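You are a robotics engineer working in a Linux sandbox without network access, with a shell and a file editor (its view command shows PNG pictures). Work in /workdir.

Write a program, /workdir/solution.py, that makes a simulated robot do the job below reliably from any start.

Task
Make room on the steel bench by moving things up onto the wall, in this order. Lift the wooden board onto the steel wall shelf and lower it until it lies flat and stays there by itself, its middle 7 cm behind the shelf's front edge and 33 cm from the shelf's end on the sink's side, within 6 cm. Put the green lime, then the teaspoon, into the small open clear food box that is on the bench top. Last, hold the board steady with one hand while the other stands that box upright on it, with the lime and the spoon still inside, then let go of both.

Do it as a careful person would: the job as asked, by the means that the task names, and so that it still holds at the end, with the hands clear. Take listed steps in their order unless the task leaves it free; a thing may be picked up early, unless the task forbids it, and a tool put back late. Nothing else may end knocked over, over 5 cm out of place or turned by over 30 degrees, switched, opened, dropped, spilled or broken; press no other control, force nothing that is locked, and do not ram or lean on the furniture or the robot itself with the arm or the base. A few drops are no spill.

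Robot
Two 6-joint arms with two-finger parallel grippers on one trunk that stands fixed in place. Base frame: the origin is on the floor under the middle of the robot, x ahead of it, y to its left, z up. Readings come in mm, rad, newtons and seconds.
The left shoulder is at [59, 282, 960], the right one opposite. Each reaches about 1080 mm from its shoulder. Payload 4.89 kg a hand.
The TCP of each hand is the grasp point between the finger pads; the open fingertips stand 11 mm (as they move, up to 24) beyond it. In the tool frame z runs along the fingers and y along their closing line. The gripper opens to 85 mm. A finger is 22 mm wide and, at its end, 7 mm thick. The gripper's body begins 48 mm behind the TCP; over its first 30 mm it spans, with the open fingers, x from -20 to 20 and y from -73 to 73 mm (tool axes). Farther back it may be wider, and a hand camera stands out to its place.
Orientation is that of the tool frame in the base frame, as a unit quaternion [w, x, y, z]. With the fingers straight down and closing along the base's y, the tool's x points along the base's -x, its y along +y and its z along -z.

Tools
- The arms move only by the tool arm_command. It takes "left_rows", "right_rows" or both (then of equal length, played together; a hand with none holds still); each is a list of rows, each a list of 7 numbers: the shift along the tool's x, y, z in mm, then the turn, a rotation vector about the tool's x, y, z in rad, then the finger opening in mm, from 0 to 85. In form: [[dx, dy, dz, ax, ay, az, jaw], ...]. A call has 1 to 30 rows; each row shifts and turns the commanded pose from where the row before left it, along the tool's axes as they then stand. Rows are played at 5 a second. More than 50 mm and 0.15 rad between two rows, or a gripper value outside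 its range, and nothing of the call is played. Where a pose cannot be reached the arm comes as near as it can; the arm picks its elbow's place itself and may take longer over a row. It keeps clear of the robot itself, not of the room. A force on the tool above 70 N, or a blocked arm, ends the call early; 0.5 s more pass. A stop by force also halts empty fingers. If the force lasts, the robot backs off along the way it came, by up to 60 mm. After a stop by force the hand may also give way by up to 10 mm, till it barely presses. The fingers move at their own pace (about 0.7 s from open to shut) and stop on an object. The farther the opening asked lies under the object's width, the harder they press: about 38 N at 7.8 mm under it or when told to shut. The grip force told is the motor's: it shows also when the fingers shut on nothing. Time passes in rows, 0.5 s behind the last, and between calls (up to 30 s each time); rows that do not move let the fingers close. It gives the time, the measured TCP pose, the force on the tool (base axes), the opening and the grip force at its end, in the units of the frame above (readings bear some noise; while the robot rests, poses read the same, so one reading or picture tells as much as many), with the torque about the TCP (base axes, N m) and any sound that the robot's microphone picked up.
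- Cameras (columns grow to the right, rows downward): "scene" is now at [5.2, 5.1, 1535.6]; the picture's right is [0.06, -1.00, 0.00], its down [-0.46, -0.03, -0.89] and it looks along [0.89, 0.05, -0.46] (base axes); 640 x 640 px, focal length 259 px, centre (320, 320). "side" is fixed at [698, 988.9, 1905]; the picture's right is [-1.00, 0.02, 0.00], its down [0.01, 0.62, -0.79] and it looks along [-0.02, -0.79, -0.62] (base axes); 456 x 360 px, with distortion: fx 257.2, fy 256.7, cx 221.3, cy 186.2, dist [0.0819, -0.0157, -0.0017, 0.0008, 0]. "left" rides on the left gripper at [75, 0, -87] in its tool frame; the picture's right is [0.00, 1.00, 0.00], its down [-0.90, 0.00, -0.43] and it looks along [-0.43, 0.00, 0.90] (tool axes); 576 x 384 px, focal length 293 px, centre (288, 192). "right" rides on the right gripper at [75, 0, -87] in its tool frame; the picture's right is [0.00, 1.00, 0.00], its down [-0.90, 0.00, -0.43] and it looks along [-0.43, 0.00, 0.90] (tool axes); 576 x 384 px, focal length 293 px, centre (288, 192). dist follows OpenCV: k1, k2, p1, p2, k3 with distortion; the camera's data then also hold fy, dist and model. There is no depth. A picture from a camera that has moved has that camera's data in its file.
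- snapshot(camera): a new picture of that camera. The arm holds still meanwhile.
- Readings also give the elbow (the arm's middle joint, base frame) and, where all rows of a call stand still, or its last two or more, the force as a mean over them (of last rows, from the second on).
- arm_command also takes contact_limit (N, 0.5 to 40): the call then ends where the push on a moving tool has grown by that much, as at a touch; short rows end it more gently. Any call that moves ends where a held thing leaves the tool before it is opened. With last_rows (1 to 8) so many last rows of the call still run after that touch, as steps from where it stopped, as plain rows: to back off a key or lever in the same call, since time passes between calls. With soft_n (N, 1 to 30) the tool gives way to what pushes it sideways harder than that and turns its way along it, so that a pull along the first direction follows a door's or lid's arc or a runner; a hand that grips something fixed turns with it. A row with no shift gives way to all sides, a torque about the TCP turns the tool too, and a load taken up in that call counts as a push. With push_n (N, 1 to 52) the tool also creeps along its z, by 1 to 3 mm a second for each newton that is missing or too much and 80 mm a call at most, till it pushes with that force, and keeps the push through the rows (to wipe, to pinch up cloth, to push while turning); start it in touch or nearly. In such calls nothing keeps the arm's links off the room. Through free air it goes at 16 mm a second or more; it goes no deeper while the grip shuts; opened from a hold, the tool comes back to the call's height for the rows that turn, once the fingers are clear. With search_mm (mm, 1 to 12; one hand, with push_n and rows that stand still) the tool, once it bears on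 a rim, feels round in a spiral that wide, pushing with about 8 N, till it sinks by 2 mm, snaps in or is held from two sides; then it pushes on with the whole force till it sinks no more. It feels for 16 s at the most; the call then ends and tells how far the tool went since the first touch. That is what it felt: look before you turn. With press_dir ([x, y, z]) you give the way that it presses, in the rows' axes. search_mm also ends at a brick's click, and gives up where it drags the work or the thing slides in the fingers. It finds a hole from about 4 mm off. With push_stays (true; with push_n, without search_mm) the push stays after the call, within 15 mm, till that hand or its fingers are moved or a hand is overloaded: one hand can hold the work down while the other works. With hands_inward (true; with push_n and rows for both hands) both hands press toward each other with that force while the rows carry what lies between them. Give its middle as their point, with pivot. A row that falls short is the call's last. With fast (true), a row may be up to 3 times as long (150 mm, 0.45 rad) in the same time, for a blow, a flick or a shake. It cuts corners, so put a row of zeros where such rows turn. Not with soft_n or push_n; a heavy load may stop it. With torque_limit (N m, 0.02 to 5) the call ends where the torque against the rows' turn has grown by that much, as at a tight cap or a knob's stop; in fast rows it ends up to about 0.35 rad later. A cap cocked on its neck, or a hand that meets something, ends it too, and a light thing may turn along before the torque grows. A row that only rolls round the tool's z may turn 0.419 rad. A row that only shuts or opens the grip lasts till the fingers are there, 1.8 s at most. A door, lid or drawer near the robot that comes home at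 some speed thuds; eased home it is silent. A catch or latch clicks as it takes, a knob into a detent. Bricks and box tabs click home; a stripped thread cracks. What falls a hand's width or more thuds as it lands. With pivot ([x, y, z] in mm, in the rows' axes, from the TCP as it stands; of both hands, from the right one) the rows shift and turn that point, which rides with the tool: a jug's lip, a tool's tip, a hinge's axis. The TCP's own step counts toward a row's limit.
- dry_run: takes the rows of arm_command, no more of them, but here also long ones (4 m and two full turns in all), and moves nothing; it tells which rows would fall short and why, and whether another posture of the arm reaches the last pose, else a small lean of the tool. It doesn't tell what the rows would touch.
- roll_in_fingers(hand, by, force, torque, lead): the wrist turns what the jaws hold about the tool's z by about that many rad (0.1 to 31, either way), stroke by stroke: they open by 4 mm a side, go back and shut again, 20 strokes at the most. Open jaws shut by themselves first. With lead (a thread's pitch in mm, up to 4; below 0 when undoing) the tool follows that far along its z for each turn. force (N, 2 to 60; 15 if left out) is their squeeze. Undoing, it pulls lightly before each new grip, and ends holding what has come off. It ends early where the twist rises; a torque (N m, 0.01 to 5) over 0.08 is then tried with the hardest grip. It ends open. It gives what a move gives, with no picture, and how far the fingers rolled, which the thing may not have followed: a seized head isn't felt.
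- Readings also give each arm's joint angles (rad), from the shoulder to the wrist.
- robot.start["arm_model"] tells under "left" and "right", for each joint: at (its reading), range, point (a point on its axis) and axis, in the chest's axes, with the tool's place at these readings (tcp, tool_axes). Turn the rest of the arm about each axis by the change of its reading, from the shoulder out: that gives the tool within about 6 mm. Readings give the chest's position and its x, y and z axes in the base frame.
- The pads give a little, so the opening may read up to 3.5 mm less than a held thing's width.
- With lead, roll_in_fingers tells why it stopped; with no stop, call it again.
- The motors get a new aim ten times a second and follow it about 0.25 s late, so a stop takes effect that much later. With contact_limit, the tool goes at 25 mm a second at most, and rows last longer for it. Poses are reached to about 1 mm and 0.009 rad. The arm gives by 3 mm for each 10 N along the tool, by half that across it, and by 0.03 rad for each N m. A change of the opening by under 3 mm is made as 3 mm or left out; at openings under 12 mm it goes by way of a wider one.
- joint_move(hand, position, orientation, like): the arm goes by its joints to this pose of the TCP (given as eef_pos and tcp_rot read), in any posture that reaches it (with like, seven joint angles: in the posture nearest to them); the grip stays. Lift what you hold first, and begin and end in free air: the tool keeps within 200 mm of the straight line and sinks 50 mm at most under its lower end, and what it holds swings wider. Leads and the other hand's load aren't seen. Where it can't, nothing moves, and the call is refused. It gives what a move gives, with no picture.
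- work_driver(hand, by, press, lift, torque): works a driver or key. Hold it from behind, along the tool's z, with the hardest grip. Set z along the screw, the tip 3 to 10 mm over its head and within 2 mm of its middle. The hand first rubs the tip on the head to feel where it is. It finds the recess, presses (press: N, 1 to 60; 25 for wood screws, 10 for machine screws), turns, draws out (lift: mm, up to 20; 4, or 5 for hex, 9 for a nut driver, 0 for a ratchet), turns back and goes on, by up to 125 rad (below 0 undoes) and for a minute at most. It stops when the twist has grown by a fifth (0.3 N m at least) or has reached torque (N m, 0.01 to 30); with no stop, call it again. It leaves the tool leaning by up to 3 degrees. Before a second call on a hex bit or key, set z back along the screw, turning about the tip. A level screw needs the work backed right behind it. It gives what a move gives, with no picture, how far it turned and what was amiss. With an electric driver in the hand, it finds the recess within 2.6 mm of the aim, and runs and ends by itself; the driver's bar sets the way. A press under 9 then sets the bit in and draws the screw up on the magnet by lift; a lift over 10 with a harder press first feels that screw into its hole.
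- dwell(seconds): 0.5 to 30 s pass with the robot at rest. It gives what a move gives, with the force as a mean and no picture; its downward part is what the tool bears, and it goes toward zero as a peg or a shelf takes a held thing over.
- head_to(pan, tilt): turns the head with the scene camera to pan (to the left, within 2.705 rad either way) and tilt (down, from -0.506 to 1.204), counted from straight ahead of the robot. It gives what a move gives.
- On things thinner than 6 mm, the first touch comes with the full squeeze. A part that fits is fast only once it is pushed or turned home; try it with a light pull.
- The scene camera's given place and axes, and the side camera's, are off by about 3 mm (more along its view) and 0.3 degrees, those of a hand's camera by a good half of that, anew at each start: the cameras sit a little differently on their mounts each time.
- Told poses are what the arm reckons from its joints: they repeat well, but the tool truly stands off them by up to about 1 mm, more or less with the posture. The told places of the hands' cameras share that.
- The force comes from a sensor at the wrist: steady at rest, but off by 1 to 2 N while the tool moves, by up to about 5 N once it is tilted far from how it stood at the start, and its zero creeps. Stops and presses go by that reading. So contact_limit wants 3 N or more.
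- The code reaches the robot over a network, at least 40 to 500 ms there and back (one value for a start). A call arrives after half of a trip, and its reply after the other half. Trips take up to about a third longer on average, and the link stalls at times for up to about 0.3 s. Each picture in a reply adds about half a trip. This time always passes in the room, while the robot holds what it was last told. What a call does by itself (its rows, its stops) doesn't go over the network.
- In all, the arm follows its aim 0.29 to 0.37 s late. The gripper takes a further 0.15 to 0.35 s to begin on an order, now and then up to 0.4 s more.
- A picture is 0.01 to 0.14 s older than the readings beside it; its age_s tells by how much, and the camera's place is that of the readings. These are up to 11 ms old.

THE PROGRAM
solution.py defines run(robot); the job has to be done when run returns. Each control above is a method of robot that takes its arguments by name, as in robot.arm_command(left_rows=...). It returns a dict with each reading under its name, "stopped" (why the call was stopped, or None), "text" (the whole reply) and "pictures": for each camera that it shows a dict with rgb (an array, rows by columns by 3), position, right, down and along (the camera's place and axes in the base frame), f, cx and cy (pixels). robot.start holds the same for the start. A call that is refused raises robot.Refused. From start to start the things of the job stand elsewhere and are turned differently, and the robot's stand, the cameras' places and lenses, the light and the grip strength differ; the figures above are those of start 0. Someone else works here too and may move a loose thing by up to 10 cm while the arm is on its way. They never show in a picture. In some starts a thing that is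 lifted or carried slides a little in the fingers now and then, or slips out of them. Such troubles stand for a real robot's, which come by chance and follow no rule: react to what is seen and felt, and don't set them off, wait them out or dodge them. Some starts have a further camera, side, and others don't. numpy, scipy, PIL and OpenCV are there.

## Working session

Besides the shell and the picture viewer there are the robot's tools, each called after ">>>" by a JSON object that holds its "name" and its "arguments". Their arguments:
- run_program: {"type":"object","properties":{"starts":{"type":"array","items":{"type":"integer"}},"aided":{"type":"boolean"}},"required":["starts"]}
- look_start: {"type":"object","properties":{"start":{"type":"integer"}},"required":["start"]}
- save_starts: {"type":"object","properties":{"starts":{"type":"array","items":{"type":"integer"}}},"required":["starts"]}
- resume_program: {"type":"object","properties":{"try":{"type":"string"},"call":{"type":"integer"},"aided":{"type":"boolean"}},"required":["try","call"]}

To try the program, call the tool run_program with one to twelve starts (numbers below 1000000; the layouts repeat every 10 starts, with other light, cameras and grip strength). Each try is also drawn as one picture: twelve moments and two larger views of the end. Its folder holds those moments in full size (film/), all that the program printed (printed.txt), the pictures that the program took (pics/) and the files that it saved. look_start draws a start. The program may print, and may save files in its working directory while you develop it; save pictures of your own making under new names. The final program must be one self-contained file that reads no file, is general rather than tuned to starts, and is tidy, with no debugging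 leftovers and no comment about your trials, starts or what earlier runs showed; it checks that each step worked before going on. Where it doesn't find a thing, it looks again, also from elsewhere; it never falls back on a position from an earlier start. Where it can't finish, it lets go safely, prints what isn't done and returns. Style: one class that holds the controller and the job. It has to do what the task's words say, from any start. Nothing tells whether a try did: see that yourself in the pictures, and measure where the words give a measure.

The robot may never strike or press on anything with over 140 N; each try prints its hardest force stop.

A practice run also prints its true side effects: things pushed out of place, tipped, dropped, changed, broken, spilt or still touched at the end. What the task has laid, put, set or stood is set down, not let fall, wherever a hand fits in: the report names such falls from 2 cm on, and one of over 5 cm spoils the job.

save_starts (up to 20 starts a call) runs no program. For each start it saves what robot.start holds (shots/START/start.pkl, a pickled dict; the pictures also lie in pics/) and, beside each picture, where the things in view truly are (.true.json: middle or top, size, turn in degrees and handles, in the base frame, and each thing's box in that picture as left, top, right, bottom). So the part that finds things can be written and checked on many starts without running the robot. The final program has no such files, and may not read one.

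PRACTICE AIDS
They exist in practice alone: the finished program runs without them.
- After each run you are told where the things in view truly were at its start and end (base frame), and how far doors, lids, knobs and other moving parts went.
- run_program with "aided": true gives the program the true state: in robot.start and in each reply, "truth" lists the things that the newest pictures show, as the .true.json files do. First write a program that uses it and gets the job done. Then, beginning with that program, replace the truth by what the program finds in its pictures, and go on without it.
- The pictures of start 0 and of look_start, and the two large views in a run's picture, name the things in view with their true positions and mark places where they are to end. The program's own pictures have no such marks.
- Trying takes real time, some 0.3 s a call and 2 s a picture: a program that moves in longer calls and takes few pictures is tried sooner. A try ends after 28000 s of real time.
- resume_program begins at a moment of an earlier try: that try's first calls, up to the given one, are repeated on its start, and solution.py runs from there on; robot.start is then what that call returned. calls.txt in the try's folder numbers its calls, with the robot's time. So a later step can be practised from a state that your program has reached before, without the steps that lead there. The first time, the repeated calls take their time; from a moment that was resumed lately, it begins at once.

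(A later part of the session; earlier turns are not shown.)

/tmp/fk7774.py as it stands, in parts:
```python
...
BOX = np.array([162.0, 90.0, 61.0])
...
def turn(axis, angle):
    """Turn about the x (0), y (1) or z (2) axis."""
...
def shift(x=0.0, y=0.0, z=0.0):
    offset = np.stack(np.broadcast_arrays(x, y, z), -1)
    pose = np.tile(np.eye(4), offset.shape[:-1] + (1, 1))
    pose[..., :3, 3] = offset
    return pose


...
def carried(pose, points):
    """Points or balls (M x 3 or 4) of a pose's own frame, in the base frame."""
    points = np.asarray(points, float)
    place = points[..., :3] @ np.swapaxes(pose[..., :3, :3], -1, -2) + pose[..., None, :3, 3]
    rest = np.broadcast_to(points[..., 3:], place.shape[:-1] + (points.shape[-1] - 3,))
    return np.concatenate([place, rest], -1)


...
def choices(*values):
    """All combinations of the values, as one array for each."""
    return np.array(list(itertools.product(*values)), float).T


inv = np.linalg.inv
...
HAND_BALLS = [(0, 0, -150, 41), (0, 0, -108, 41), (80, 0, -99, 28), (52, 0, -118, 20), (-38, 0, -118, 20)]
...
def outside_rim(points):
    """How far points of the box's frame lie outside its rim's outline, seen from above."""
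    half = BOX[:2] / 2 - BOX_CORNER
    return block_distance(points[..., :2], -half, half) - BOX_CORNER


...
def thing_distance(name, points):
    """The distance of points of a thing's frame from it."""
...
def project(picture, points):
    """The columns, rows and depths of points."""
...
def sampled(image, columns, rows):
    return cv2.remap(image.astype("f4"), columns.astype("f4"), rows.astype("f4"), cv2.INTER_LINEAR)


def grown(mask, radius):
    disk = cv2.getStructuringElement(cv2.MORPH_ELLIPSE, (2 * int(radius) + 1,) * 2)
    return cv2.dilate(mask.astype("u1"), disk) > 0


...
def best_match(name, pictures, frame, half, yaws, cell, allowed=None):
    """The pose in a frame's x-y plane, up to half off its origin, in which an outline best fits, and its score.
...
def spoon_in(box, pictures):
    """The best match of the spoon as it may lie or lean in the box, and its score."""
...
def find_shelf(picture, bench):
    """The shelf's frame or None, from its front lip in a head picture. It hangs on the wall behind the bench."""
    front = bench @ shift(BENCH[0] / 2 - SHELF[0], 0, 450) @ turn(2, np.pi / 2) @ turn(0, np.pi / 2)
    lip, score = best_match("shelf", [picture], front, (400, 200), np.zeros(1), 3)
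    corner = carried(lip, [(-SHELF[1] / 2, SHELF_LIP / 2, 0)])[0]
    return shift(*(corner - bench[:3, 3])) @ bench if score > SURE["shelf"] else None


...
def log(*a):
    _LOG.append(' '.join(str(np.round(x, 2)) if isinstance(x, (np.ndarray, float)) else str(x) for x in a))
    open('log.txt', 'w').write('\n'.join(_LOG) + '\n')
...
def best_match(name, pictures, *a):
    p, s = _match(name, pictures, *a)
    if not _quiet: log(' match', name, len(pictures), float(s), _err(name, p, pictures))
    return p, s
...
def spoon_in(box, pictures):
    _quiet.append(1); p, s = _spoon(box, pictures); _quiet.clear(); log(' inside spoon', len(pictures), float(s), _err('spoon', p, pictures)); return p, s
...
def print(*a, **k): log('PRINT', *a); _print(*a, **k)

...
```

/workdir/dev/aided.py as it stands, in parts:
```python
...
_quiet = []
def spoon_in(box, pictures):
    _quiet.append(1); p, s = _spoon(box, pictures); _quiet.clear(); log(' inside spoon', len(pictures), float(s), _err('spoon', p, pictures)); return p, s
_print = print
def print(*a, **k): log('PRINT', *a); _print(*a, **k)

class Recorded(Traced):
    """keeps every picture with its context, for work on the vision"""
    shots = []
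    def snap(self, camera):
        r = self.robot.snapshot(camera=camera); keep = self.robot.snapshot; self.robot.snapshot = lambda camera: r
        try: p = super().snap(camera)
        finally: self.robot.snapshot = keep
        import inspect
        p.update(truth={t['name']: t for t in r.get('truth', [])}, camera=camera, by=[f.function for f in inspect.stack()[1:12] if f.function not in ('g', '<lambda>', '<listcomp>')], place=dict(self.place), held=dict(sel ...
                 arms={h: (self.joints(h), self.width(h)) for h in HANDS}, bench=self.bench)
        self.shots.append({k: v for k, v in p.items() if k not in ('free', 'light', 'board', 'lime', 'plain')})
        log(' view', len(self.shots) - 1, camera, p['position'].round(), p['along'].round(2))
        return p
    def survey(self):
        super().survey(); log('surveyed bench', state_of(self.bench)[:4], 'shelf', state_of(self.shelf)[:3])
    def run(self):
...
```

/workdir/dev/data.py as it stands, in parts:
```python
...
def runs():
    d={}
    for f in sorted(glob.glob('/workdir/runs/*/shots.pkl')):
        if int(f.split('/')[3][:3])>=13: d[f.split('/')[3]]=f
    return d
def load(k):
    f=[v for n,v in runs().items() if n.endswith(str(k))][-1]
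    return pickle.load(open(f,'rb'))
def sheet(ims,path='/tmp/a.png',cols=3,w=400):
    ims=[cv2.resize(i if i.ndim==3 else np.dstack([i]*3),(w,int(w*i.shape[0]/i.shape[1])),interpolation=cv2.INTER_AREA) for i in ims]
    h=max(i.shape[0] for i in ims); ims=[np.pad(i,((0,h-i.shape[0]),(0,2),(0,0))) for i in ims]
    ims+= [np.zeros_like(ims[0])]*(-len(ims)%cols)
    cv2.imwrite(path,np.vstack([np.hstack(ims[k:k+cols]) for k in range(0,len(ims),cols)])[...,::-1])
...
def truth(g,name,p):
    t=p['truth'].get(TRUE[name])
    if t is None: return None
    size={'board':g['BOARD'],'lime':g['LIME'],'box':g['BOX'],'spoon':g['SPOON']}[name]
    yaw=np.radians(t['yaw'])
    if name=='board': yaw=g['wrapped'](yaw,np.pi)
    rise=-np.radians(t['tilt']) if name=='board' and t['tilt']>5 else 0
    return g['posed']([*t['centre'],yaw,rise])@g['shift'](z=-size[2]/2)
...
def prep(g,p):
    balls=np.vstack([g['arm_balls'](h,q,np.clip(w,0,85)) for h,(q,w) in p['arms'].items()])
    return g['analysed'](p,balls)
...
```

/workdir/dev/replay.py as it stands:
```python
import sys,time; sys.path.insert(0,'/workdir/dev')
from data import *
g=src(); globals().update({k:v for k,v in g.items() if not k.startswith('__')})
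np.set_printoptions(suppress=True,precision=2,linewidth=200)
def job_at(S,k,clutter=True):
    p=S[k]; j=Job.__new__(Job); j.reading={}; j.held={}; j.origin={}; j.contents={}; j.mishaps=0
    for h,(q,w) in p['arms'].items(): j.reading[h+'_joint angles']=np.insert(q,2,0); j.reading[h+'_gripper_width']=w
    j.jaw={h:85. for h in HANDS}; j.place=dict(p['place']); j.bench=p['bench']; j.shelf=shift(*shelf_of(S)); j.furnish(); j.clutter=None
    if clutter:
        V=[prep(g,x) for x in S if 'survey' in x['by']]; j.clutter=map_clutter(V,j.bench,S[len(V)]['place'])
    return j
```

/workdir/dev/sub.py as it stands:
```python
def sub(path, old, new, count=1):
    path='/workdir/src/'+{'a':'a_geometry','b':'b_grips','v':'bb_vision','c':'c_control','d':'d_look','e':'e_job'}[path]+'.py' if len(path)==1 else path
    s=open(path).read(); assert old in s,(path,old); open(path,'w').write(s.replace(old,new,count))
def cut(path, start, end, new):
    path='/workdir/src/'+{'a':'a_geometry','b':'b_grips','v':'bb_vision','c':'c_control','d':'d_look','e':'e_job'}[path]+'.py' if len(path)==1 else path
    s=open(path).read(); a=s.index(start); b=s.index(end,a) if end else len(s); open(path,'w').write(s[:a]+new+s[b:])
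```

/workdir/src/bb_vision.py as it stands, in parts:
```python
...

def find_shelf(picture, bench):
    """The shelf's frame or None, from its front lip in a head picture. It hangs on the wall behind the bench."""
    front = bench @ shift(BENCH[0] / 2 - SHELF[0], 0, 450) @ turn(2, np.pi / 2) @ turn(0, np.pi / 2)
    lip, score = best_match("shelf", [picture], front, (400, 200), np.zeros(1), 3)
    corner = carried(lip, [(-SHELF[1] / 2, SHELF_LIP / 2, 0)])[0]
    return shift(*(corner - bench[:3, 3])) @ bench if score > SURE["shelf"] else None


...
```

```bash
cd /workdir; cat > /tmp/t.py <<'E'
exec(open('/workdir/dev/replay.py').read())
ims=[]
def crop(p,c,r=100):
    u,v,d=project(p,np.array([c])); s=int(r*p['f']/d[0]); u,v=int(u[0]),int(v[0])
    im=np.pad(p['rgb'],((300,300),(300,300),(0,0)))[v+300-s:v+300+s,u+300-s:u+300+s]; return cv2.resize(im,(240,240),interpolation=cv2.INTER_CUBIC)
for n in (165,162,161,163,172):
    S=load(n); V=[p for p in S if 'see_inside' in p['by'] and 'locate' not in p['by'] and p['camera']!='scene']
    A=[p for p in V if 'food box' in p['truth'] and 'teaspoon' in p['truth'] and np.linalg.norm(np.array(p['truth']['teaspoon']['centre'])-p['truth']['food box']['centre'])<50]
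    b=[p for p in A if p['truth']['food box']['centre'][2]<1000][:2]; s=[p for p in A if p['truth']['food box']['centre'][2]>1000][:3]
    for p in (b+s+b+b)[:5]: ims.append(crop(p,p['truth']['food box']['centre']))
sheet(ims,cols=5,w=240)
E
python /tmp/t.py
```

```text
(no output)
```

View /tmp/a.png

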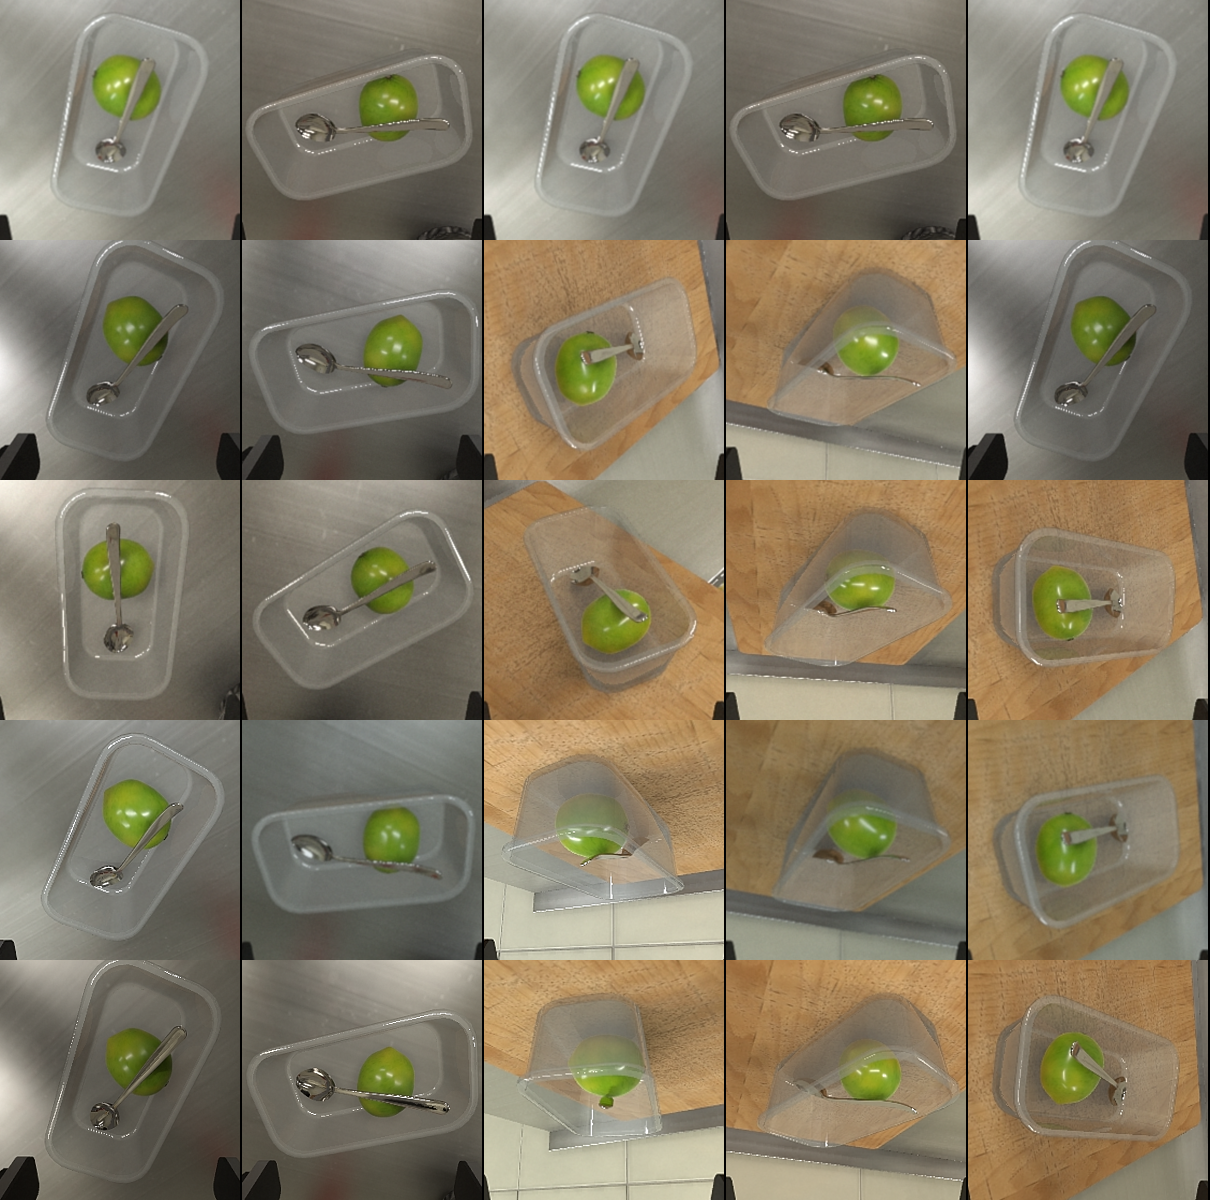

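```bash
cd /workdir; cat > /tmp/mk.py <<'E'
exec(open('/workdir/dev/replay.py').read())
D=[]
for name,f in runs().items():
    if int(name[:3])<17: continue
    S=pickle.load(open(f,'rb')); V=[(k,p) for k,p in enumerate(S) if p['by'][:3].count('see_inside') and 'close_views' in p['by'] and 'locate' not in p['by'][:3] and p['camera']!='scene']
    i=0
    while i<len(V):
        grp=[V[i][1]]
        if i+1<len(V) and V[i+1][0]==V[i][0]+1: grp.append(V[i+1][1])
        i+=len(grp)
        tb=next((truth(g,'box',p) for p in grp if 'food box' in p['truth']),None)
        if tb is None: continue
        ts=next((p['truth']['teaspoon'] for p in grp if 'teaspoon' in p['truth']),None)
        inside=ts is not None and np.linalg.norm(np.array(ts['centre'])-tb[:3,3]-(0,0,30))<60
        tl=next((p['truth']['lime'] for p in grp if 'lime' in p['truth']),None)
        lime=tl is not None and np.linalg.norm(np.array(tl['centre'])-tb[:3,3])<70
        P=[prep(g,p) for p in grp]
        pose,s=best_match('box',P,grp[0]['place']['box']@shift(z=BOX[2]),(120,120),np.arange(0,np.pi,0.07),2.5); pose=pose@shift(z=-BOX[2])
        ok=np.linalg.norm(pose[:2,3]-tb[:2,3])<12
        D.append(dict(run=name,pics=[{k:v for k,v in p.items() if k in ('rgb','position','right','down','along','f','cx','cy','free','lime','plain','light')} for p in P],box=pose if ok else tb,boxscore=float(s),boxok=ok,inside=inside,lime=lime,up=tb[2,3]>1200,ts=ts,tb=tb))
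        print(name,len(grp),inside,lime,tb[2,3]>1200,round(float(s),2),ok,flush=True)
pickle.dump(D,open('/tmp/inside.pkl','wb'))
E
python /tmp/mk.py > /tmp/mk.txt; wc -l /tmp/mk.txt; awk '{print $3,$4,$5}' /tmp/mk.txt | sort | uniq -c; awk '$5=="True"{printf "%s%s ",$6,($7=="True"?"":"!")}' /tmp/mk.txt; echo;  awk '$5=="False"{printf "%s%s ",$6,($7=="True"?"":"!")}' /tmp/mk.txt
```

```text
201 /tmp/mk.txt
     74 False False False
     35 False True False
     38 True True False
     54 True True True
0.27 0.14 0.31 0.21 0.21 0.22 0.29 0.22 0.21 0.3 0.27 0.28 0.36 0.25 0.3 0.31 0.37 0.25 0.23 0.34 0.33 0.27 0.39 0.25 0.29 0.23 0.29 0.22 0.28 0.15 0.23 0.25 0.17 0.42 0.42 0.13 0.12 0.33 0.25 0.27 0.24 0.23 0.25 0.4 0.4 0.31 0.38 0.38 0.15 0.26 0.16! 0.14! 0.33! 0.24 
0.54 0.54 0.54 0.53 0.52 0.5 0.53 0.52 0.49 0.53 0.51 0.53 0.55 0.56 0.55 0.58 0.58 0.58 0.55 0.59 0.61 0.56 0.59 0.6 0.51 0.55 0.58 0.61 0.57 0.54 0.54 0.55 0.55 0.55 0.58 0.51 0.5 0.56 0.59 0.55 0.57 0.59 0.59 0.53 0.59 0.59 0.54 0.55 0.54 0.57 0.57 0.59 0.58 0.41 0.52 0.49 0.55 0.58 0.57 0.15! 0.19! 0.13! 0.16! 0.2! 0.17! 0.29! 0.21! 0.2! 0.21! 0.26! 0.2! 0.19! 0.2! 0.22! 0.23! 0.29! 0.22! 0.19! 0.2! 0.28! 0.21! 0.6 0.58 0.56 0.6 0.57 0.54 0.6 0.55 0.54 0.54 0.58 0.54 0.56 0.58 0.56 0.56 0.54 0.56 0.59 0.59 0.58 0.55 0.56 0.49 0.51 0.47 0.49 0.45 0.56 0.51 0.51 0.53 0.55 0.53 0.51 0.47 0.49 0.47 0.5 0.5 0.52 0.53 0.51 0.48 0.52 0.58 0.53 0.54 0.51 0.52 0.5 0.52 0.47 0.47 0.53 0.53 0.53 0.51 0.5 0.55 0.56 0.58 0.53 0.55 0.54 0.52 
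```

```bash
cd /workdir; python - <<'E'
import glob,re,collections,numpy as np
D=collections.defaultdict(list)
for f in sorted(glob.glob('runs/02*/log.txt')):
    for l in open(f):
        m=re.match(r' (match|fit) (\w+) (\d+) ([\d.\-]+) err \[([^\]]*)\]',l)
        if m:
            e=np.array(m[5].split(),float); n=int(m[3]); good=np.hypot(*e[:2])<15 and abs(e[2])<30
            D[m[2],'1' if n==1 else '2' if n==2 else 'few' if n<9 else 'many',good].append(float(m[4]))
for k in sorted(D):
    v=np.sort(D[k]); print(k,len(v),v[:8] if k[2] else v[-8:], np.median(v))
E
```

```text
('board', '1', np.False_) 1 [0.98] 0.98
('board', '1', np.True_) 23 [0.95 0.95 0.96 0.96 0.96 0.96 0.96 0.96] 0.96
('board', '2', np.False_) 14 [0.01 0.01 0.01 0.01 0.02 0.02 0.56 0.84] 0.01
('board', '2', np.True_) 110 [0.57 0.68 0.72 0.73 0.76 0.76 0.77 0.78] 0.955
('board', 'few', np.False_) 10 [0.9  0.9  0.9  0.91 0.91 0.92 0.93 0.95] 0.905
('board', 'few', np.True_) 7 [0.91 0.91 0.91 0.91 0.91 0.91 0.91] 0.91
('board', 'many', np.True_) 22 [0.96 0.96 0.97 0.97 0.97 0.97 0.97 0.97] 0.98
('box', '1', np.False_) 16 [0.21 0.21 0.21 0.22 0.23 0.23 0.24 0.24] 0.20500000000000002
('box', '1', np.True_) 98 [0.18 0.2  0.21 0.21 0.21 0.21 0.21 0.21] 0.31
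('box', '2', np.False_) 30 [0.22 0.22 0.23 0.26 0.28 0.28 0.29 0.29] 0.2
('box', '2', np.True_) 162 [0.12 0.13 0.15 0.15 0.15 0.17 0.22 0.23] 0.52
('box', 'few', np.False_) 5 [0.21 0.21 0.22 0.23 0.23] 0.22
('box', 'many', np.True_) 22 [0.25 0.28 0.28 0.3  0.31 0.32 0.32 0.33] 0.345
('lime', '1', np.True_) 47 [0.73 0.77 0.82 0.83 0.84 0.84 0.84 0.87] 0.93
('lime', '2', np.False_) 35 [0. 0. 0. 0. 0. 0. 0. 0.] 0.0
('lime', '2', np.True_) 92 [0.57 0.57 0.59 0.6  0.61 0.64 0.65 0.67] 0.855
('lime', 'few', np.False_) 3 [0. 0. 0.] 0.0
('lime', 'few', np.True_) 1 [0.81] 0.81
('lime', 'many', np.True_) 22 [0.77 0.78 0.79 0.81 0.81 0.82 0.84 0.84] 0.875
('spoon', '1', np.True_) 53 [0.32 0.57 0.59 0.59 0.59 0.6  0.61 0.62] 0.79
('spoon', '2', np.False_) 5 [0.25 0.3  0.31 0.35 0.35] 0.31
('spoon', '2', np.True_) 17 [0.58 0.69 0.72 0.74 0.74 0.75 0.75 0.75] 0.75
('spoon', 'few', np.False_) 37 [0.42 0.42 0.43 0.44 0.44 0.45 0.45 0.48] 0.36
('spoon', 'few', np.True_) 4 [0.55 0.57 0.6  0.76] 0.585
('spoon', 'many', np.True_) 22 [0.41 0.46 0.5  0.54 0.6  0.62 0.64 0.65] 0.705
```

```bash
cd /workdir; cat > /tmp/t.py <<'E'
exec(open('/workdir/dev/replay.py').read())
D=[d for d in pickle.load(open('/tmp/inside.pkl','rb')) if d['lime']]
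def odd(p,box,size=15):
    k=int(size*p['f']/np.linalg.norm(p['position']-box[:3,3]))//2*2+3
    dev=np.abs(np.log(p['rgb']+np.float32(20))-np.log(cv2.medianBlur(p['rgb'],k)+np.float32(20))).max(-1)
    return dev
ims=[]
def crop(p,im,c,r=100):
    u,v,d=project(p,np.array([c])); s=int(r*p['f']/d[0]); u,v=int(u[0]),int(v[0])
    im=np.pad(im,((300,300),(300,300),(0,0)))[v+300-s:v+300+s,u+300-s:u+300+s]; return cv2.resize(im,(200,200),interpolation=cv2.INTER_CUBIC)
sel=[d for d in D if not d['inside']][::6][:6]+[d for d in D if d['inside'] and not d['up']][::6][:6]+[d for d in D if d['up']][::4][:12]
for d in sel:
    p=d['pics'][len(ims)%len(d['pics'])]; o=odd(p,d['box'],22); ims.append(crop(p,np.dstack([np.clip(o*600,0,255).astype('u1')]*3),d['box'][:3,3]+(0,0,30)))
sheet(ims,cols=6,w=200)
print([ (d['ts']['tilt'], (inv(d['tb'])@[*d['ts']['centre'],1])[:3].round()) for d in D if d['inside']][::4])
E
python /tmp/t.py
```

```text
[(32, array([-3.,  6., 38.])), (32, array([  7., -19.,  36.])), (33, array([ 7., -8., 38.])), (33, array([ 7., -8., 38.])), (27, array([ -3., -21.,  32.])), (30, array([-6., -2., 38.])), (34, array([ 6.,  0., 38.])), (32, array([-9., 14., 36.])), (29, array([ 2., -0., 38.])), (34, array([-5.,  5., 38.])), (32, array([-3.,  1., 40.])), (32, array([-3.,  1., 40.])), (34, array([-3., -4., 42.])), (33, array([ 5.,  8., 40.])), (33, array([ 7.,  9., 38.])), (35, array([-2., -3., 40.])), (31, array([-0.,  1., 40.])), (31, array([-0.,  1., 40.])), (30, array([-2., -2., 40.])), (30, array([ -7., -13.,  36.])), (32, array([-1., -4., 40.])), (33, array([-7., -3., 40.])), (33, array([-7., -3., 40.]))]
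```

View /tmp/a.png

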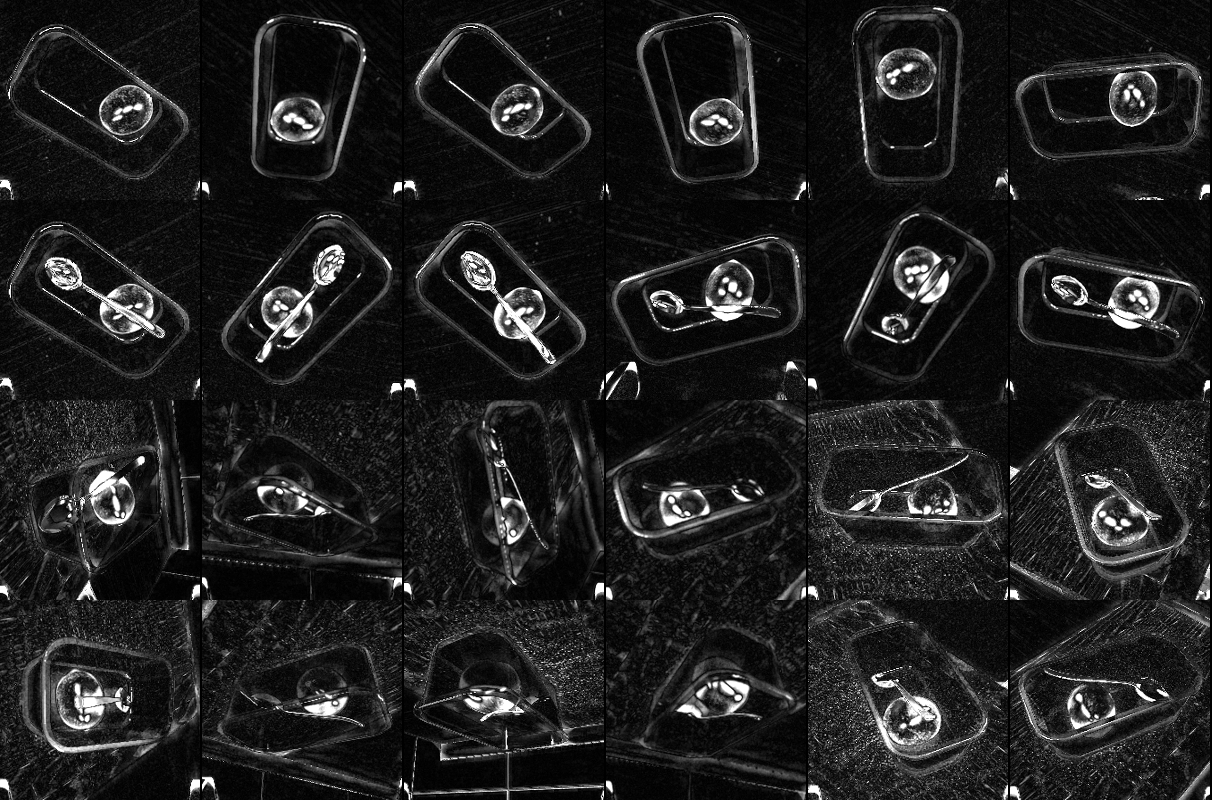

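```bash
cd /workdir; cat > /tmp/t.py <<'E'
exec(open('/workdir/dev/replay.py').read())
D=[d for d in pickle.load(open('/tmp/inside.pkl','rb')) if d['lime']]
def spoon_in2(box,pictures,size=30,cap=0.2,hw=0.3,floor=0.05):
    end,along,across,yaw,slope=choices((0,np.pi),np.arange(20,62,5),np.arange(-16,17,4),np.arange(-0.4,0.41,0.1),np.arange(0.15,0.7,0.1))
    poses=box@turn(2,end)@shift(along,across,10)@turn(2,yaw)@turn(1,slope)@shift(-48,0,-5)
    poses=poses[outside_rim(carried(inv(box)@poses,[(-66,0,5)])[:,0])<0]
    bowl=[(48+x,y,6) for x in (-12,-4,4,12) for y in (-7,0,7)]; handle=[(x,0,9) for x in range(-64,30,8)]
    w=np.r_[np.full(len(bowl),1.),np.full(len(handle),hw)]
    pts=carried(poses,bowl+handle); num=0; den=0
    for p in pictures:
        k=int(size*p['f']/np.linalg.norm(p['position']-box[:3,3]))//2*2+3
        dev=np.abs(np.log((p['rgb']+np.float32(20))/(cv2.medianBlur(p['rgb'],k)+np.float32(20)))).max(-1)
        dev=cv2.blur(np.clip((cv2.blur(dev,(2,2))-floor)/cap,0,1),(3,3))
        u,v,_=project(p,pts); ok=sampled(p['free']&~grown(p['lime'],4),u,v)
        num=num+sampled(dev,u,v)*ok@w; den=den+ok@w
    s=num/(den+0.25*w.sum()*len(pictures)); return poses[s.argmax()],s.max()
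if __name__=='__main__':
  for kw in (dict(),dict(hw=0),dict(hw=0.8),dict(cap=0.12),dict(size=45),dict(floor=0.08,cap=0.1)):
    R={}
    for d in D:
        pose,s=spoon_in2(d['box'],d['pics'],**kw); e=np.linalg.norm((pose@shift(z=7))[:3,3]-d['ts']['centre']) if d['inside'] else 0
        R.setdefault((d['inside'],d['up']),[]).append((s,e))
    print(kw)
    for k,v in R.items():
        v=np.array(v); s=np.sort(v[:,0]); print('  ',k,s[:8] if k[0] else s[-8:],np.median(s).round(2),'err',np.percentile(v[:,1],[50,90,100]).round())
E
python /tmp/t.py
```

```text
{}
   (np.False_, np.False_) [0.2  0.2  0.2  0.2  0.2  0.21 0.25 0.28] 0.18 err [0. 0. 0.]
   (np.True_, np.False_) [0.5  0.51 0.51 0.51 0.52 0.52 0.52 0.52] 0.59 err [12. 18. 25.]
   (np.True_, np.True_) [0.   0.   0.32 0.36 0.36 0.36 0.37 0.37] 0.48 err [14. 25. 35.]
{'hw': 0}
   (np.False_, np.False_) [0.24 0.25 0.25 0.26 0.26 0.28 0.28 0.32] 0.21 err [0. 0. 0.]
   (np.True_, np.False_) [0.57 0.58 0.58 0.58 0.58 0.58 0.59 0.59] 0.65 err [19. 25. 29.]
   (np.True_, np.True_) [0.   0.   0.34 0.37 0.37 0.38 0.41 0.41] 0.53 err [16. 23. 31.]
{'hw': 0.8}
   (np.False_, np.False_) [0.19 0.19 0.2  0.23 0.24 0.24 0.25 0.28] 0.15 err [0. 0. 0.]
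   (np.True_, np.False_) [0.44 0.45 0.45 0.45 0.46 0.46 0.46 0.47] 0.56 err [ 9. 17. 24.]
   (np.True_, np.True_) [0.   0.   0.33 0.33 0.35 0.36 0.37 0.37] 0.45 err [11. 24. 35.]
{'cap': 0.12}
   (np.False_, np.False_) [0.27 0.28 0.29 0.29 0.29 0.3  0.35 0.36] 0.23 err [0. 0. 0.]
   (np.True_, np.False_) [0.59 0.59 0.59 0.6  0.6  0.6  0.61 0.61] 0.66 err [10. 17. 19.]
   (np.True_, np.True_) [0.   0.   0.43 0.45 0.46 0.47 0.47 0.47] 0.57 err [14. 27. 37.]
{'size': 45}
   (np.False_, np.False_) [0.22 0.23 0.23 0.23 0.23 0.24 0.29 0.3 ] 0.19 err [0. 0. 0.]
   (np.True_, np.False_) [0.57 0.57 0.57 0.57 0.58 0.58 0.58 0.59] 0.65 err [ 9. 15. 24.]
   (np.True_, np.True_) [0.   0.   0.38 0.39 0.4  0.4  0.42 0.42] 0.53 err [15. 25. 35.]
{'floor': 0.08, 'cap': 0.1}
   (np.False_, np.False_) [0.22 0.22 0.23 0.23 0.24 0.26 0.3  0.3 ] 0.19 err [0. 0. 0.]
   (np.True_, np.False_) [0.55 0.55 0.56 0.56 0.56 0.56 0.56 0.56] 0.63 err [10. 20. 25.]
   (np.True_, np.True_) [0.   0.   0.35 0.38 0.39 0.4  0.4  0.4 ] 0.51 err [12. 26. 37.]
```

```bash
cd /workdir; python - <<'E'
exec(open('dev/sub.py').read())
cut('v','def spoon_in(','def find_shelf(','''def spoon_in(box, pictures):
    """The pose in the box in which the spoon best covers what stands out from its surroundings, and its score."""
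    end, along, across, yaw, slope = choices((0, np.pi), np.arange(20, 62, 5), np.arange(-16, 17, 4),
                                             np.arange(-0.4, 0.41, 0.1), np.arange(0.15, 0.7, 0.1))
    poses = turn(2, end) @ shift(along, across, 10) @ turn(2, yaw) @ turn(1, slope) @ shift(-48, 0, -5)
    poses = box @ poses[outside_rim(carried(poses, [(-66, 0, 5)])[:, 0]) < 0]
    bowl = [(48 + x, y, 6) for x in (-12, -6, 0, 6, 12) for y in (-7, -2, 2, 7)]
    points = carried(poses, bowl + [(x, 0, 9) for x in range(-64, 30, 10)])
    total = count = 0
    for picture in pictures:
        span = int(22 * picture["f"] / np.linalg.norm(picture["position"] - box[:3, 3]))
        odd = np.abs(np.log((picture["rgb"] + 20.0) / (cv2.medianBlur(picture["rgb"], 2 * span + 3) + 20.0))).max(-1)
        odd = cv2.blur(np.clip(5 * cv2.blur(odd, (2, 2)) - 0.25, 0, 1), (3, 3))
        columns, rows, _ = project(picture, points)
        shown = sampled(picture["free"] & ~grown(picture["lime"], 4), columns, rows)
        total, count = total + (shown * sampled(odd, columns, rows)).mean(-1), count + shown.mean(-1) + 0.25
    return poses[np.argmax(total / count)], np.max(total / count)


''')
E
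cat > /tmp/t.py <<'E'
exec(open('/workdir/dev/replay.py').read())
D=[d for d in pickle.load(open('/tmp/inside.pkl','rb')) if d['lime']]
R={}; t=time.time()
for d in D:
    pose,s=spoon_in(d['box'],d['pics']); e=np.linalg.norm((pose@shift(z=7))[:3,3]-d['ts']['centre']) if d['inside'] else 0
    R.setdefault((d['inside'],d['up']),[]).append((s,e))
for k,v in R.items():
    v=np.array(v); s=np.sort(v[:,0]); print('  ',k,s[:8] if k[0] else s[-8:],np.median(s).round(2),'err',np.percentile(v[:,1],[50,90,100]).round())
print((time.time()-t)/len(D))
for d in D:
    if d['up']: print(d['run'][-3:],round(d['boxscore'],2),[int(np.degrees(np.arccos(-((d['box'][:3,3]-p['position'])/np.linalg.norm(d['box'][:3,3]-p['position']))[2]))) for p in d['pics']],end='; ')
E
python /tmp/t.py
```

```text
   (np.False_, np.False_) [0.22 0.22 0.22 0.25 0.25 0.26 0.27 0.29] 0.17 err [0. 0. 0.]
   (np.True_, np.False_) [0.53 0.54 0.55 0.55 0.55 0.55 0.56 0.56] 0.63 err [ 8. 13. 18.]
   (np.True_, np.True_) [0.   0.   0.37 0.38 0.39 0.4  0.4  0.41] 0.52 err [15. 25. 35.]
0.30549559255284586
130 0.27 [52, 36]; 134 0.14 [62, 52]; 134 0.31 [36, 53]; 137 0.21 [44, 53]; 137 0.21 [44, 53]; 137 0.22 [44, 53]; 137 0.29 [36, 53]; 137 0.22 [44, 52]; 137 0.21 [44, 52]; 137 0.3 [35, 53]; 139 0.27 [45, 36]; 140 0.28 [44, 36]; 141 0.36 [36, 37]; 141 0.25 [37, 53]; 143 0.3 [37, 38]; 145 0.31 [36, 53]; 146 0.37 [37, 36]; 147 0.25 [38, 54]; 148 0.23 [36, 61]; 152 0.34 [37, 53]; 160 0.33 [44, 36]; 160 0.27 [53, 36]; 160 0.39 [37, 36]; 161 0.25 [37, 52]; 161 0.29 [36, 52]; 161 0.23 [44, 53]; 161 0.29 [37, 53]; 161 0.22 [44, 53]; 161 0.28 [37, 53]; 161 0.15 [61, 53]; 161 0.23 [37, 53]; 162 0.25 [37, 53]; 163 0.17 [61, 52]; 163 0.42 [36, 36]; 163 0.42 [36, 36]; 163 0.13 [61, 53]; 163 0.12 [61, 53]; 163 0.33 [37, 37]; 164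 0.25 [36, 52]; 164 0.27 [37, 53]; 164 0.24 [37, 53]; 166 0.23 [36, 61]; 166 0.25 [36, 61]; 166 0.4 [37, 35]; 167 0.4 [36, 35]; 168 0.31 [45, 37]; 169 0.38 [36, 36]; 169 0.38 [36, 36]; 172 0.15 [60, 52]; 172 0.26 [36, 52]; 172 0.16 [61, 52]; 172 0.14 [119, 116]; 172 0.33 [119]; 174 0.24 [37, 53]; 
```

```bash
cd /workdir; grep -B14 -m1 -A12 "PRINT Mishap" runs/021_start172/log.txt | dev/lg | cut -c1-250; grep -A14 -m1 "^pinch left" runs/021_start162/log.txt | dev/lg | cut -c1-250
```

```text
still_there board R
 view 25 R [ 163 -212 909.] [0.59 0.81 0 ]
 view 26 scene [ -21 -18 1491.] [ 0.49 -0.14 -0.86]
 fit board 2 0.9 err [3 2 0 0]
close R board
 t448.9 n6 R p[ 202 -105 911.] F[1.2, -1.0, 4.4] M[0.03, 0.03, 0.05] w22.1 g30.4
 t457.0 n33 R p[ 272 -105 1105.] F[0.2, -0.9, -6.9] M[0.05, 0.37, 0.23] w22.1 g31.0
pinch L [ 9.11 111.29 11 -2.34 0 ]
 t459.6 n7 L p[ 467 457 1202.] F[0.2, 0.6, 0.3] M[-0.09, 0.02, -0.03] w52.4 g0.1
 t462.5 n11 L p[ 545 275 1179.] F[0.4, 1.3, 0.1] M[-0.13, 0.02, -0.17] w52.4 g0.0
 t466.6 n17 L p[ 371 55 1035.] F[1.7, 3.0, 0.0] M[-0.16, 0.08, -0.44] w52.4 g0.2
 t467.8 n2 L p[ 371 55 1035.] F[1.4, 2.8, 0.1] M[-0.15, 0.06, -0.39] w52.4 g0.1
 t470.9 n10 SHORT stopped in row 9 (L hand) CONTACT L p[ 398 22 1016.] F[1.2, 2.7, -0.4] M[-0.16, 0.0, -0.35] w52.4 g0.1
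 t472.9 n6 L p[ 361 68 1042.] F[1.3, 2.6, 0.5] M[-0.08, 0.08, -0.36] w52.4 g0.2
PRINT Mishap: the fingers didn't find the board where it was.
let_go
lay_board_back [ 361.61 -101.97 898.98 -0 0 ]
 t474.0 n2 R p[ 273 -107 1104.] F[1.5, -1.7, -7.8] M[0.04, 0.46, -0.03] w22.1 g30.6
 t482.1 n33 R p[ 204 -106 911.] F[1.3, -1.9, 4.8] M[-0.28, 0.04, 0.34] w22.1 g31.0
release R
 t485.2 n6 R p[ 204 -106 911.] F[1.6, -0.4, 1.2] M[-0.05, 0.16, 0.15] w51.5 g0.1
 t487.2 n6 R p[ 148 -136 909.] F[1.7, 0.1, 0.5] M[0.0, 0.08, 0.09] w51.5 g0.0
take_stock
locate board
 t493.8 n25 L p[ 475 422 1207.] F[0.1, 0.9, 0.0] M[-0.12, -0.02, -0.06] w52.4 g0.0
 t496.1 n8 L p[ 356 512 1243.] F[0.0, 0.5, 0.2] M[-0.05, -0.02, 0.0] w52.4 g0.0
 t498.6 n6 R p[ 148 -136 909.] F[1.5, 0.1, 0.3] M[0.0, 0.07, 0.08] w85.1 g0.0
pinch L [ 8.42 114.35 11 0.9 -0 ]
 t414.6 n7 L p[ 329 476 1252.] F[0.1, 0.4, 0.4] M[-0.06, 0.03, -0.01] w52.4 g0.1
 t424.8 n43 L p[ 387 60 1031.] F[2.4, 0.2, 4.7] M[0.4, 0.63, -0.2] w52.4 g0.0
 t426.2 n3 L p[ 368 49 1036.] F[2.2, 0.6, 4.4] M[0.37, 0.56, -0.22] w52.4 g0.2
 t427.4 n2 L p[ 368 49 1036.] F[2.3, 0.5, 4.4] M[0.38, 0.58, -0.21] w52.4 g0.1
 t431.0 n10 L p[ 410 8 1007.] F[1.8, 0.7, 4.3] M[0.34, 0.55, -0.18] w52.4 g0.0
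close L board
 t433.6 n6 L p[ 410 8 1007.] F[3.9, 0.4, 7.0] M[0.25, 0.45, -0.42] w21.9 g28.1
 t435.9 n7 R p[ 259 -109 1139.] F[1.0, -0.9, -7.7] M[0.17, 0.44, -0.29] w21.9 g27.9 | L p[ 394 8 1041.] F[0.6, 1.4, -2.3] M[0.76, 0.75, -0.33] w21.9 g28.1
carry board [ 333.72 -97.01 1445.05 0 0 ]
 t439.4 n11 R p[ 239 -112 1279.] F[-0.4, -0.5, -6.9] M[0.1, 0.63, -0.39] w21.9 g27.5 | L p[ 394 4 1212.] F[2.9, 1.1, -2.2] M[0.99, 0.95, -0.09] w21.9 g27.4
 t443.5 n16 R p[ 175 -100 1456.] F[-3.6, -0.2, -6.4] M[0.3, 0.5, -0.13] w22.4 g27.7 | L p[ 342 17 1456.] F[7.9, 1.5, -1.9] M[1.1, 1.11, -0.21] w21.9 g27.9
 t447.1 n14 R p[ 335 -100 1451.] F[-4.5, 0.2, -5.7] M[0.41, 0.43, -0.01] w22.4 g27.5 | L p[ 502 17 1450.] F[7.3, 0.3, -1.5] M[1.1, 1.24, -0.15] w21.9 g27.5
 t452.6 n38 SHORT stopped in row 24 (R hand) CONTACT R p[ 335 -100 1423.] F[-1.7, 0.8, -5.3] M[-0.05, 0.11, -0.06] w21.9 g28.0 | L p[ 502 18 1424.] F[4.5, -0.7, 1.5] M[0.83, 0.75, -0.29] w21.9 g27.7
release L
```

```bash
cd /workdir; cat > /tmp/t.py <<'E'
exec(open('/workdir/dev/replay.py').read())
import re,glob,collections
C=collections.Counter()
for f in sorted(glob.glob('runs/02*/log.txt')+glob.glob('runs/019*/log.txt')):
    L=open(f).read().split('\n')
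    last={}
    for l in L:
        m=re.match(r' pinch (\w+) [\d.]+ (\w+) \[([^\]]*)\] z \[([^\]]*)\] x \[([^\]]*)\]',l)
        if m: last[m[1]]=m
        m2=re.match(r'pinch (\w+) ',l)
        if m2:
            m=last[m2[1]]; p,z,x=(np.array(m[k].split(),float) for k in (3,4,5)); T=np.eye(4); T[:3,:3]=np.c_[x,np.cross(z,x),z]; T[:3,3]=p
            b=carried(T,HAND_BALLS); gap=(thing_distance('board',b[:,:3])-b[:,3])
            C[m[1],m[2],tuple(p.round()),tuple(z),tuple(x),round(gap.min()),int(gap.argmin())]+=1
for k,v in sorted(C.items(),key=lambda kv:kv[0][5]): print(v,k[0],k[1],*[np.array(a)[:2] for a in k[2:5]],k[5:])
E
python /tmp/t.py
```

```text
1 left False [  9. 111.] [ 0.72 -0.7 ] [-0.7  -0.72] (-30, 2)
15 left False [  8. 106.] [ 0.56 -0.83] [-0.83 -0.56] (-10, 2)
1 right True [-158.   27.] [0.88 0.48] [ 0.48 -0.88] (-1, 2)
4 right True [-158.   -3.] [0.88 0.48] [ 0.48 -0.88] (-1, 2)
2 right True [-155.   10.] [0.93 0.37] [ 0.37 -0.93] (10, 2)
3 right True [-155.  -85.] [ 0.93 -0.37] [0.37 0.93] (10, 2)
2 right True [-155.   -5.] [0.93 0.37] [ 0.37 -0.93] (10, 2)
10 left False [  8. 114.] [ 0.78 -0.62] [0.62 0.78] (13, 4)
1 right True [-153.  -82.] [ 0.97 -0.25] [0.25 0.97] (21, 2)
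2 left False [  9. 111.] [ 0.72 -0.7 ] [0.7  0.72] (21, 1)
1 right True [-155.  -50.] [0.93 0.37] [ 0.37 -0.93] (24, 2)
22 left False [-118.  103.] [ 0.48 -0.88] [-0.88 -0.48] (32, 1)
2 left False [-133.  103.] [ 0.48 -0.88] [-0.88 -0.48] (32, 1)
2 left False [-120.  101.] [ 0.39 -0.92] [-0.92 -0.39] (34, 1)
4 right True [-155.   -5.] [0.93 0.37] [-0.37  0.93] (35, 1)
1 right True [-155.  -50.] [0.93 0.37] [-0.37  0.93] (35, 1)
4 right True [-155.   10.] [0.93 0.37] [-0.37  0.93] (35, 1)
1 right True [-151.  -56.] [0.99 0.12] [ 0.12 -0.99] (35, 2)
1 right True [-155.  -85.] [ 0.93 -0.37] [-0.37 -0.93] (35, 1)
2 right False [-153.  -68.] [0.97 0.25] [-0.25  0.97] (36, 1)
4 right False [-153.  -68.] [0.97 0.25] [ 0.25 -0.97] (36, 1)
1 right False [-153.  -83.] [0.97 0.25] [-0.25  0.97] (36, 1)
1 right True [-149.  -75.] [1. 0.] [-0. -1.] (36, 1)
1 right True [-149.  -75.] [1. 0.] [0. 1.] (36, 1)
1 right False [-151.  -86.] [0.99 0.12] [-0.12  0.99] (37, 1)
2 right False [-151.  -86.] [0.99 0.12] [ 0.12 -0.99] (37, 1)
1 right True [-151.  -56.] [0.99 0.12] [-0.12  0.99] (37, 1)
```

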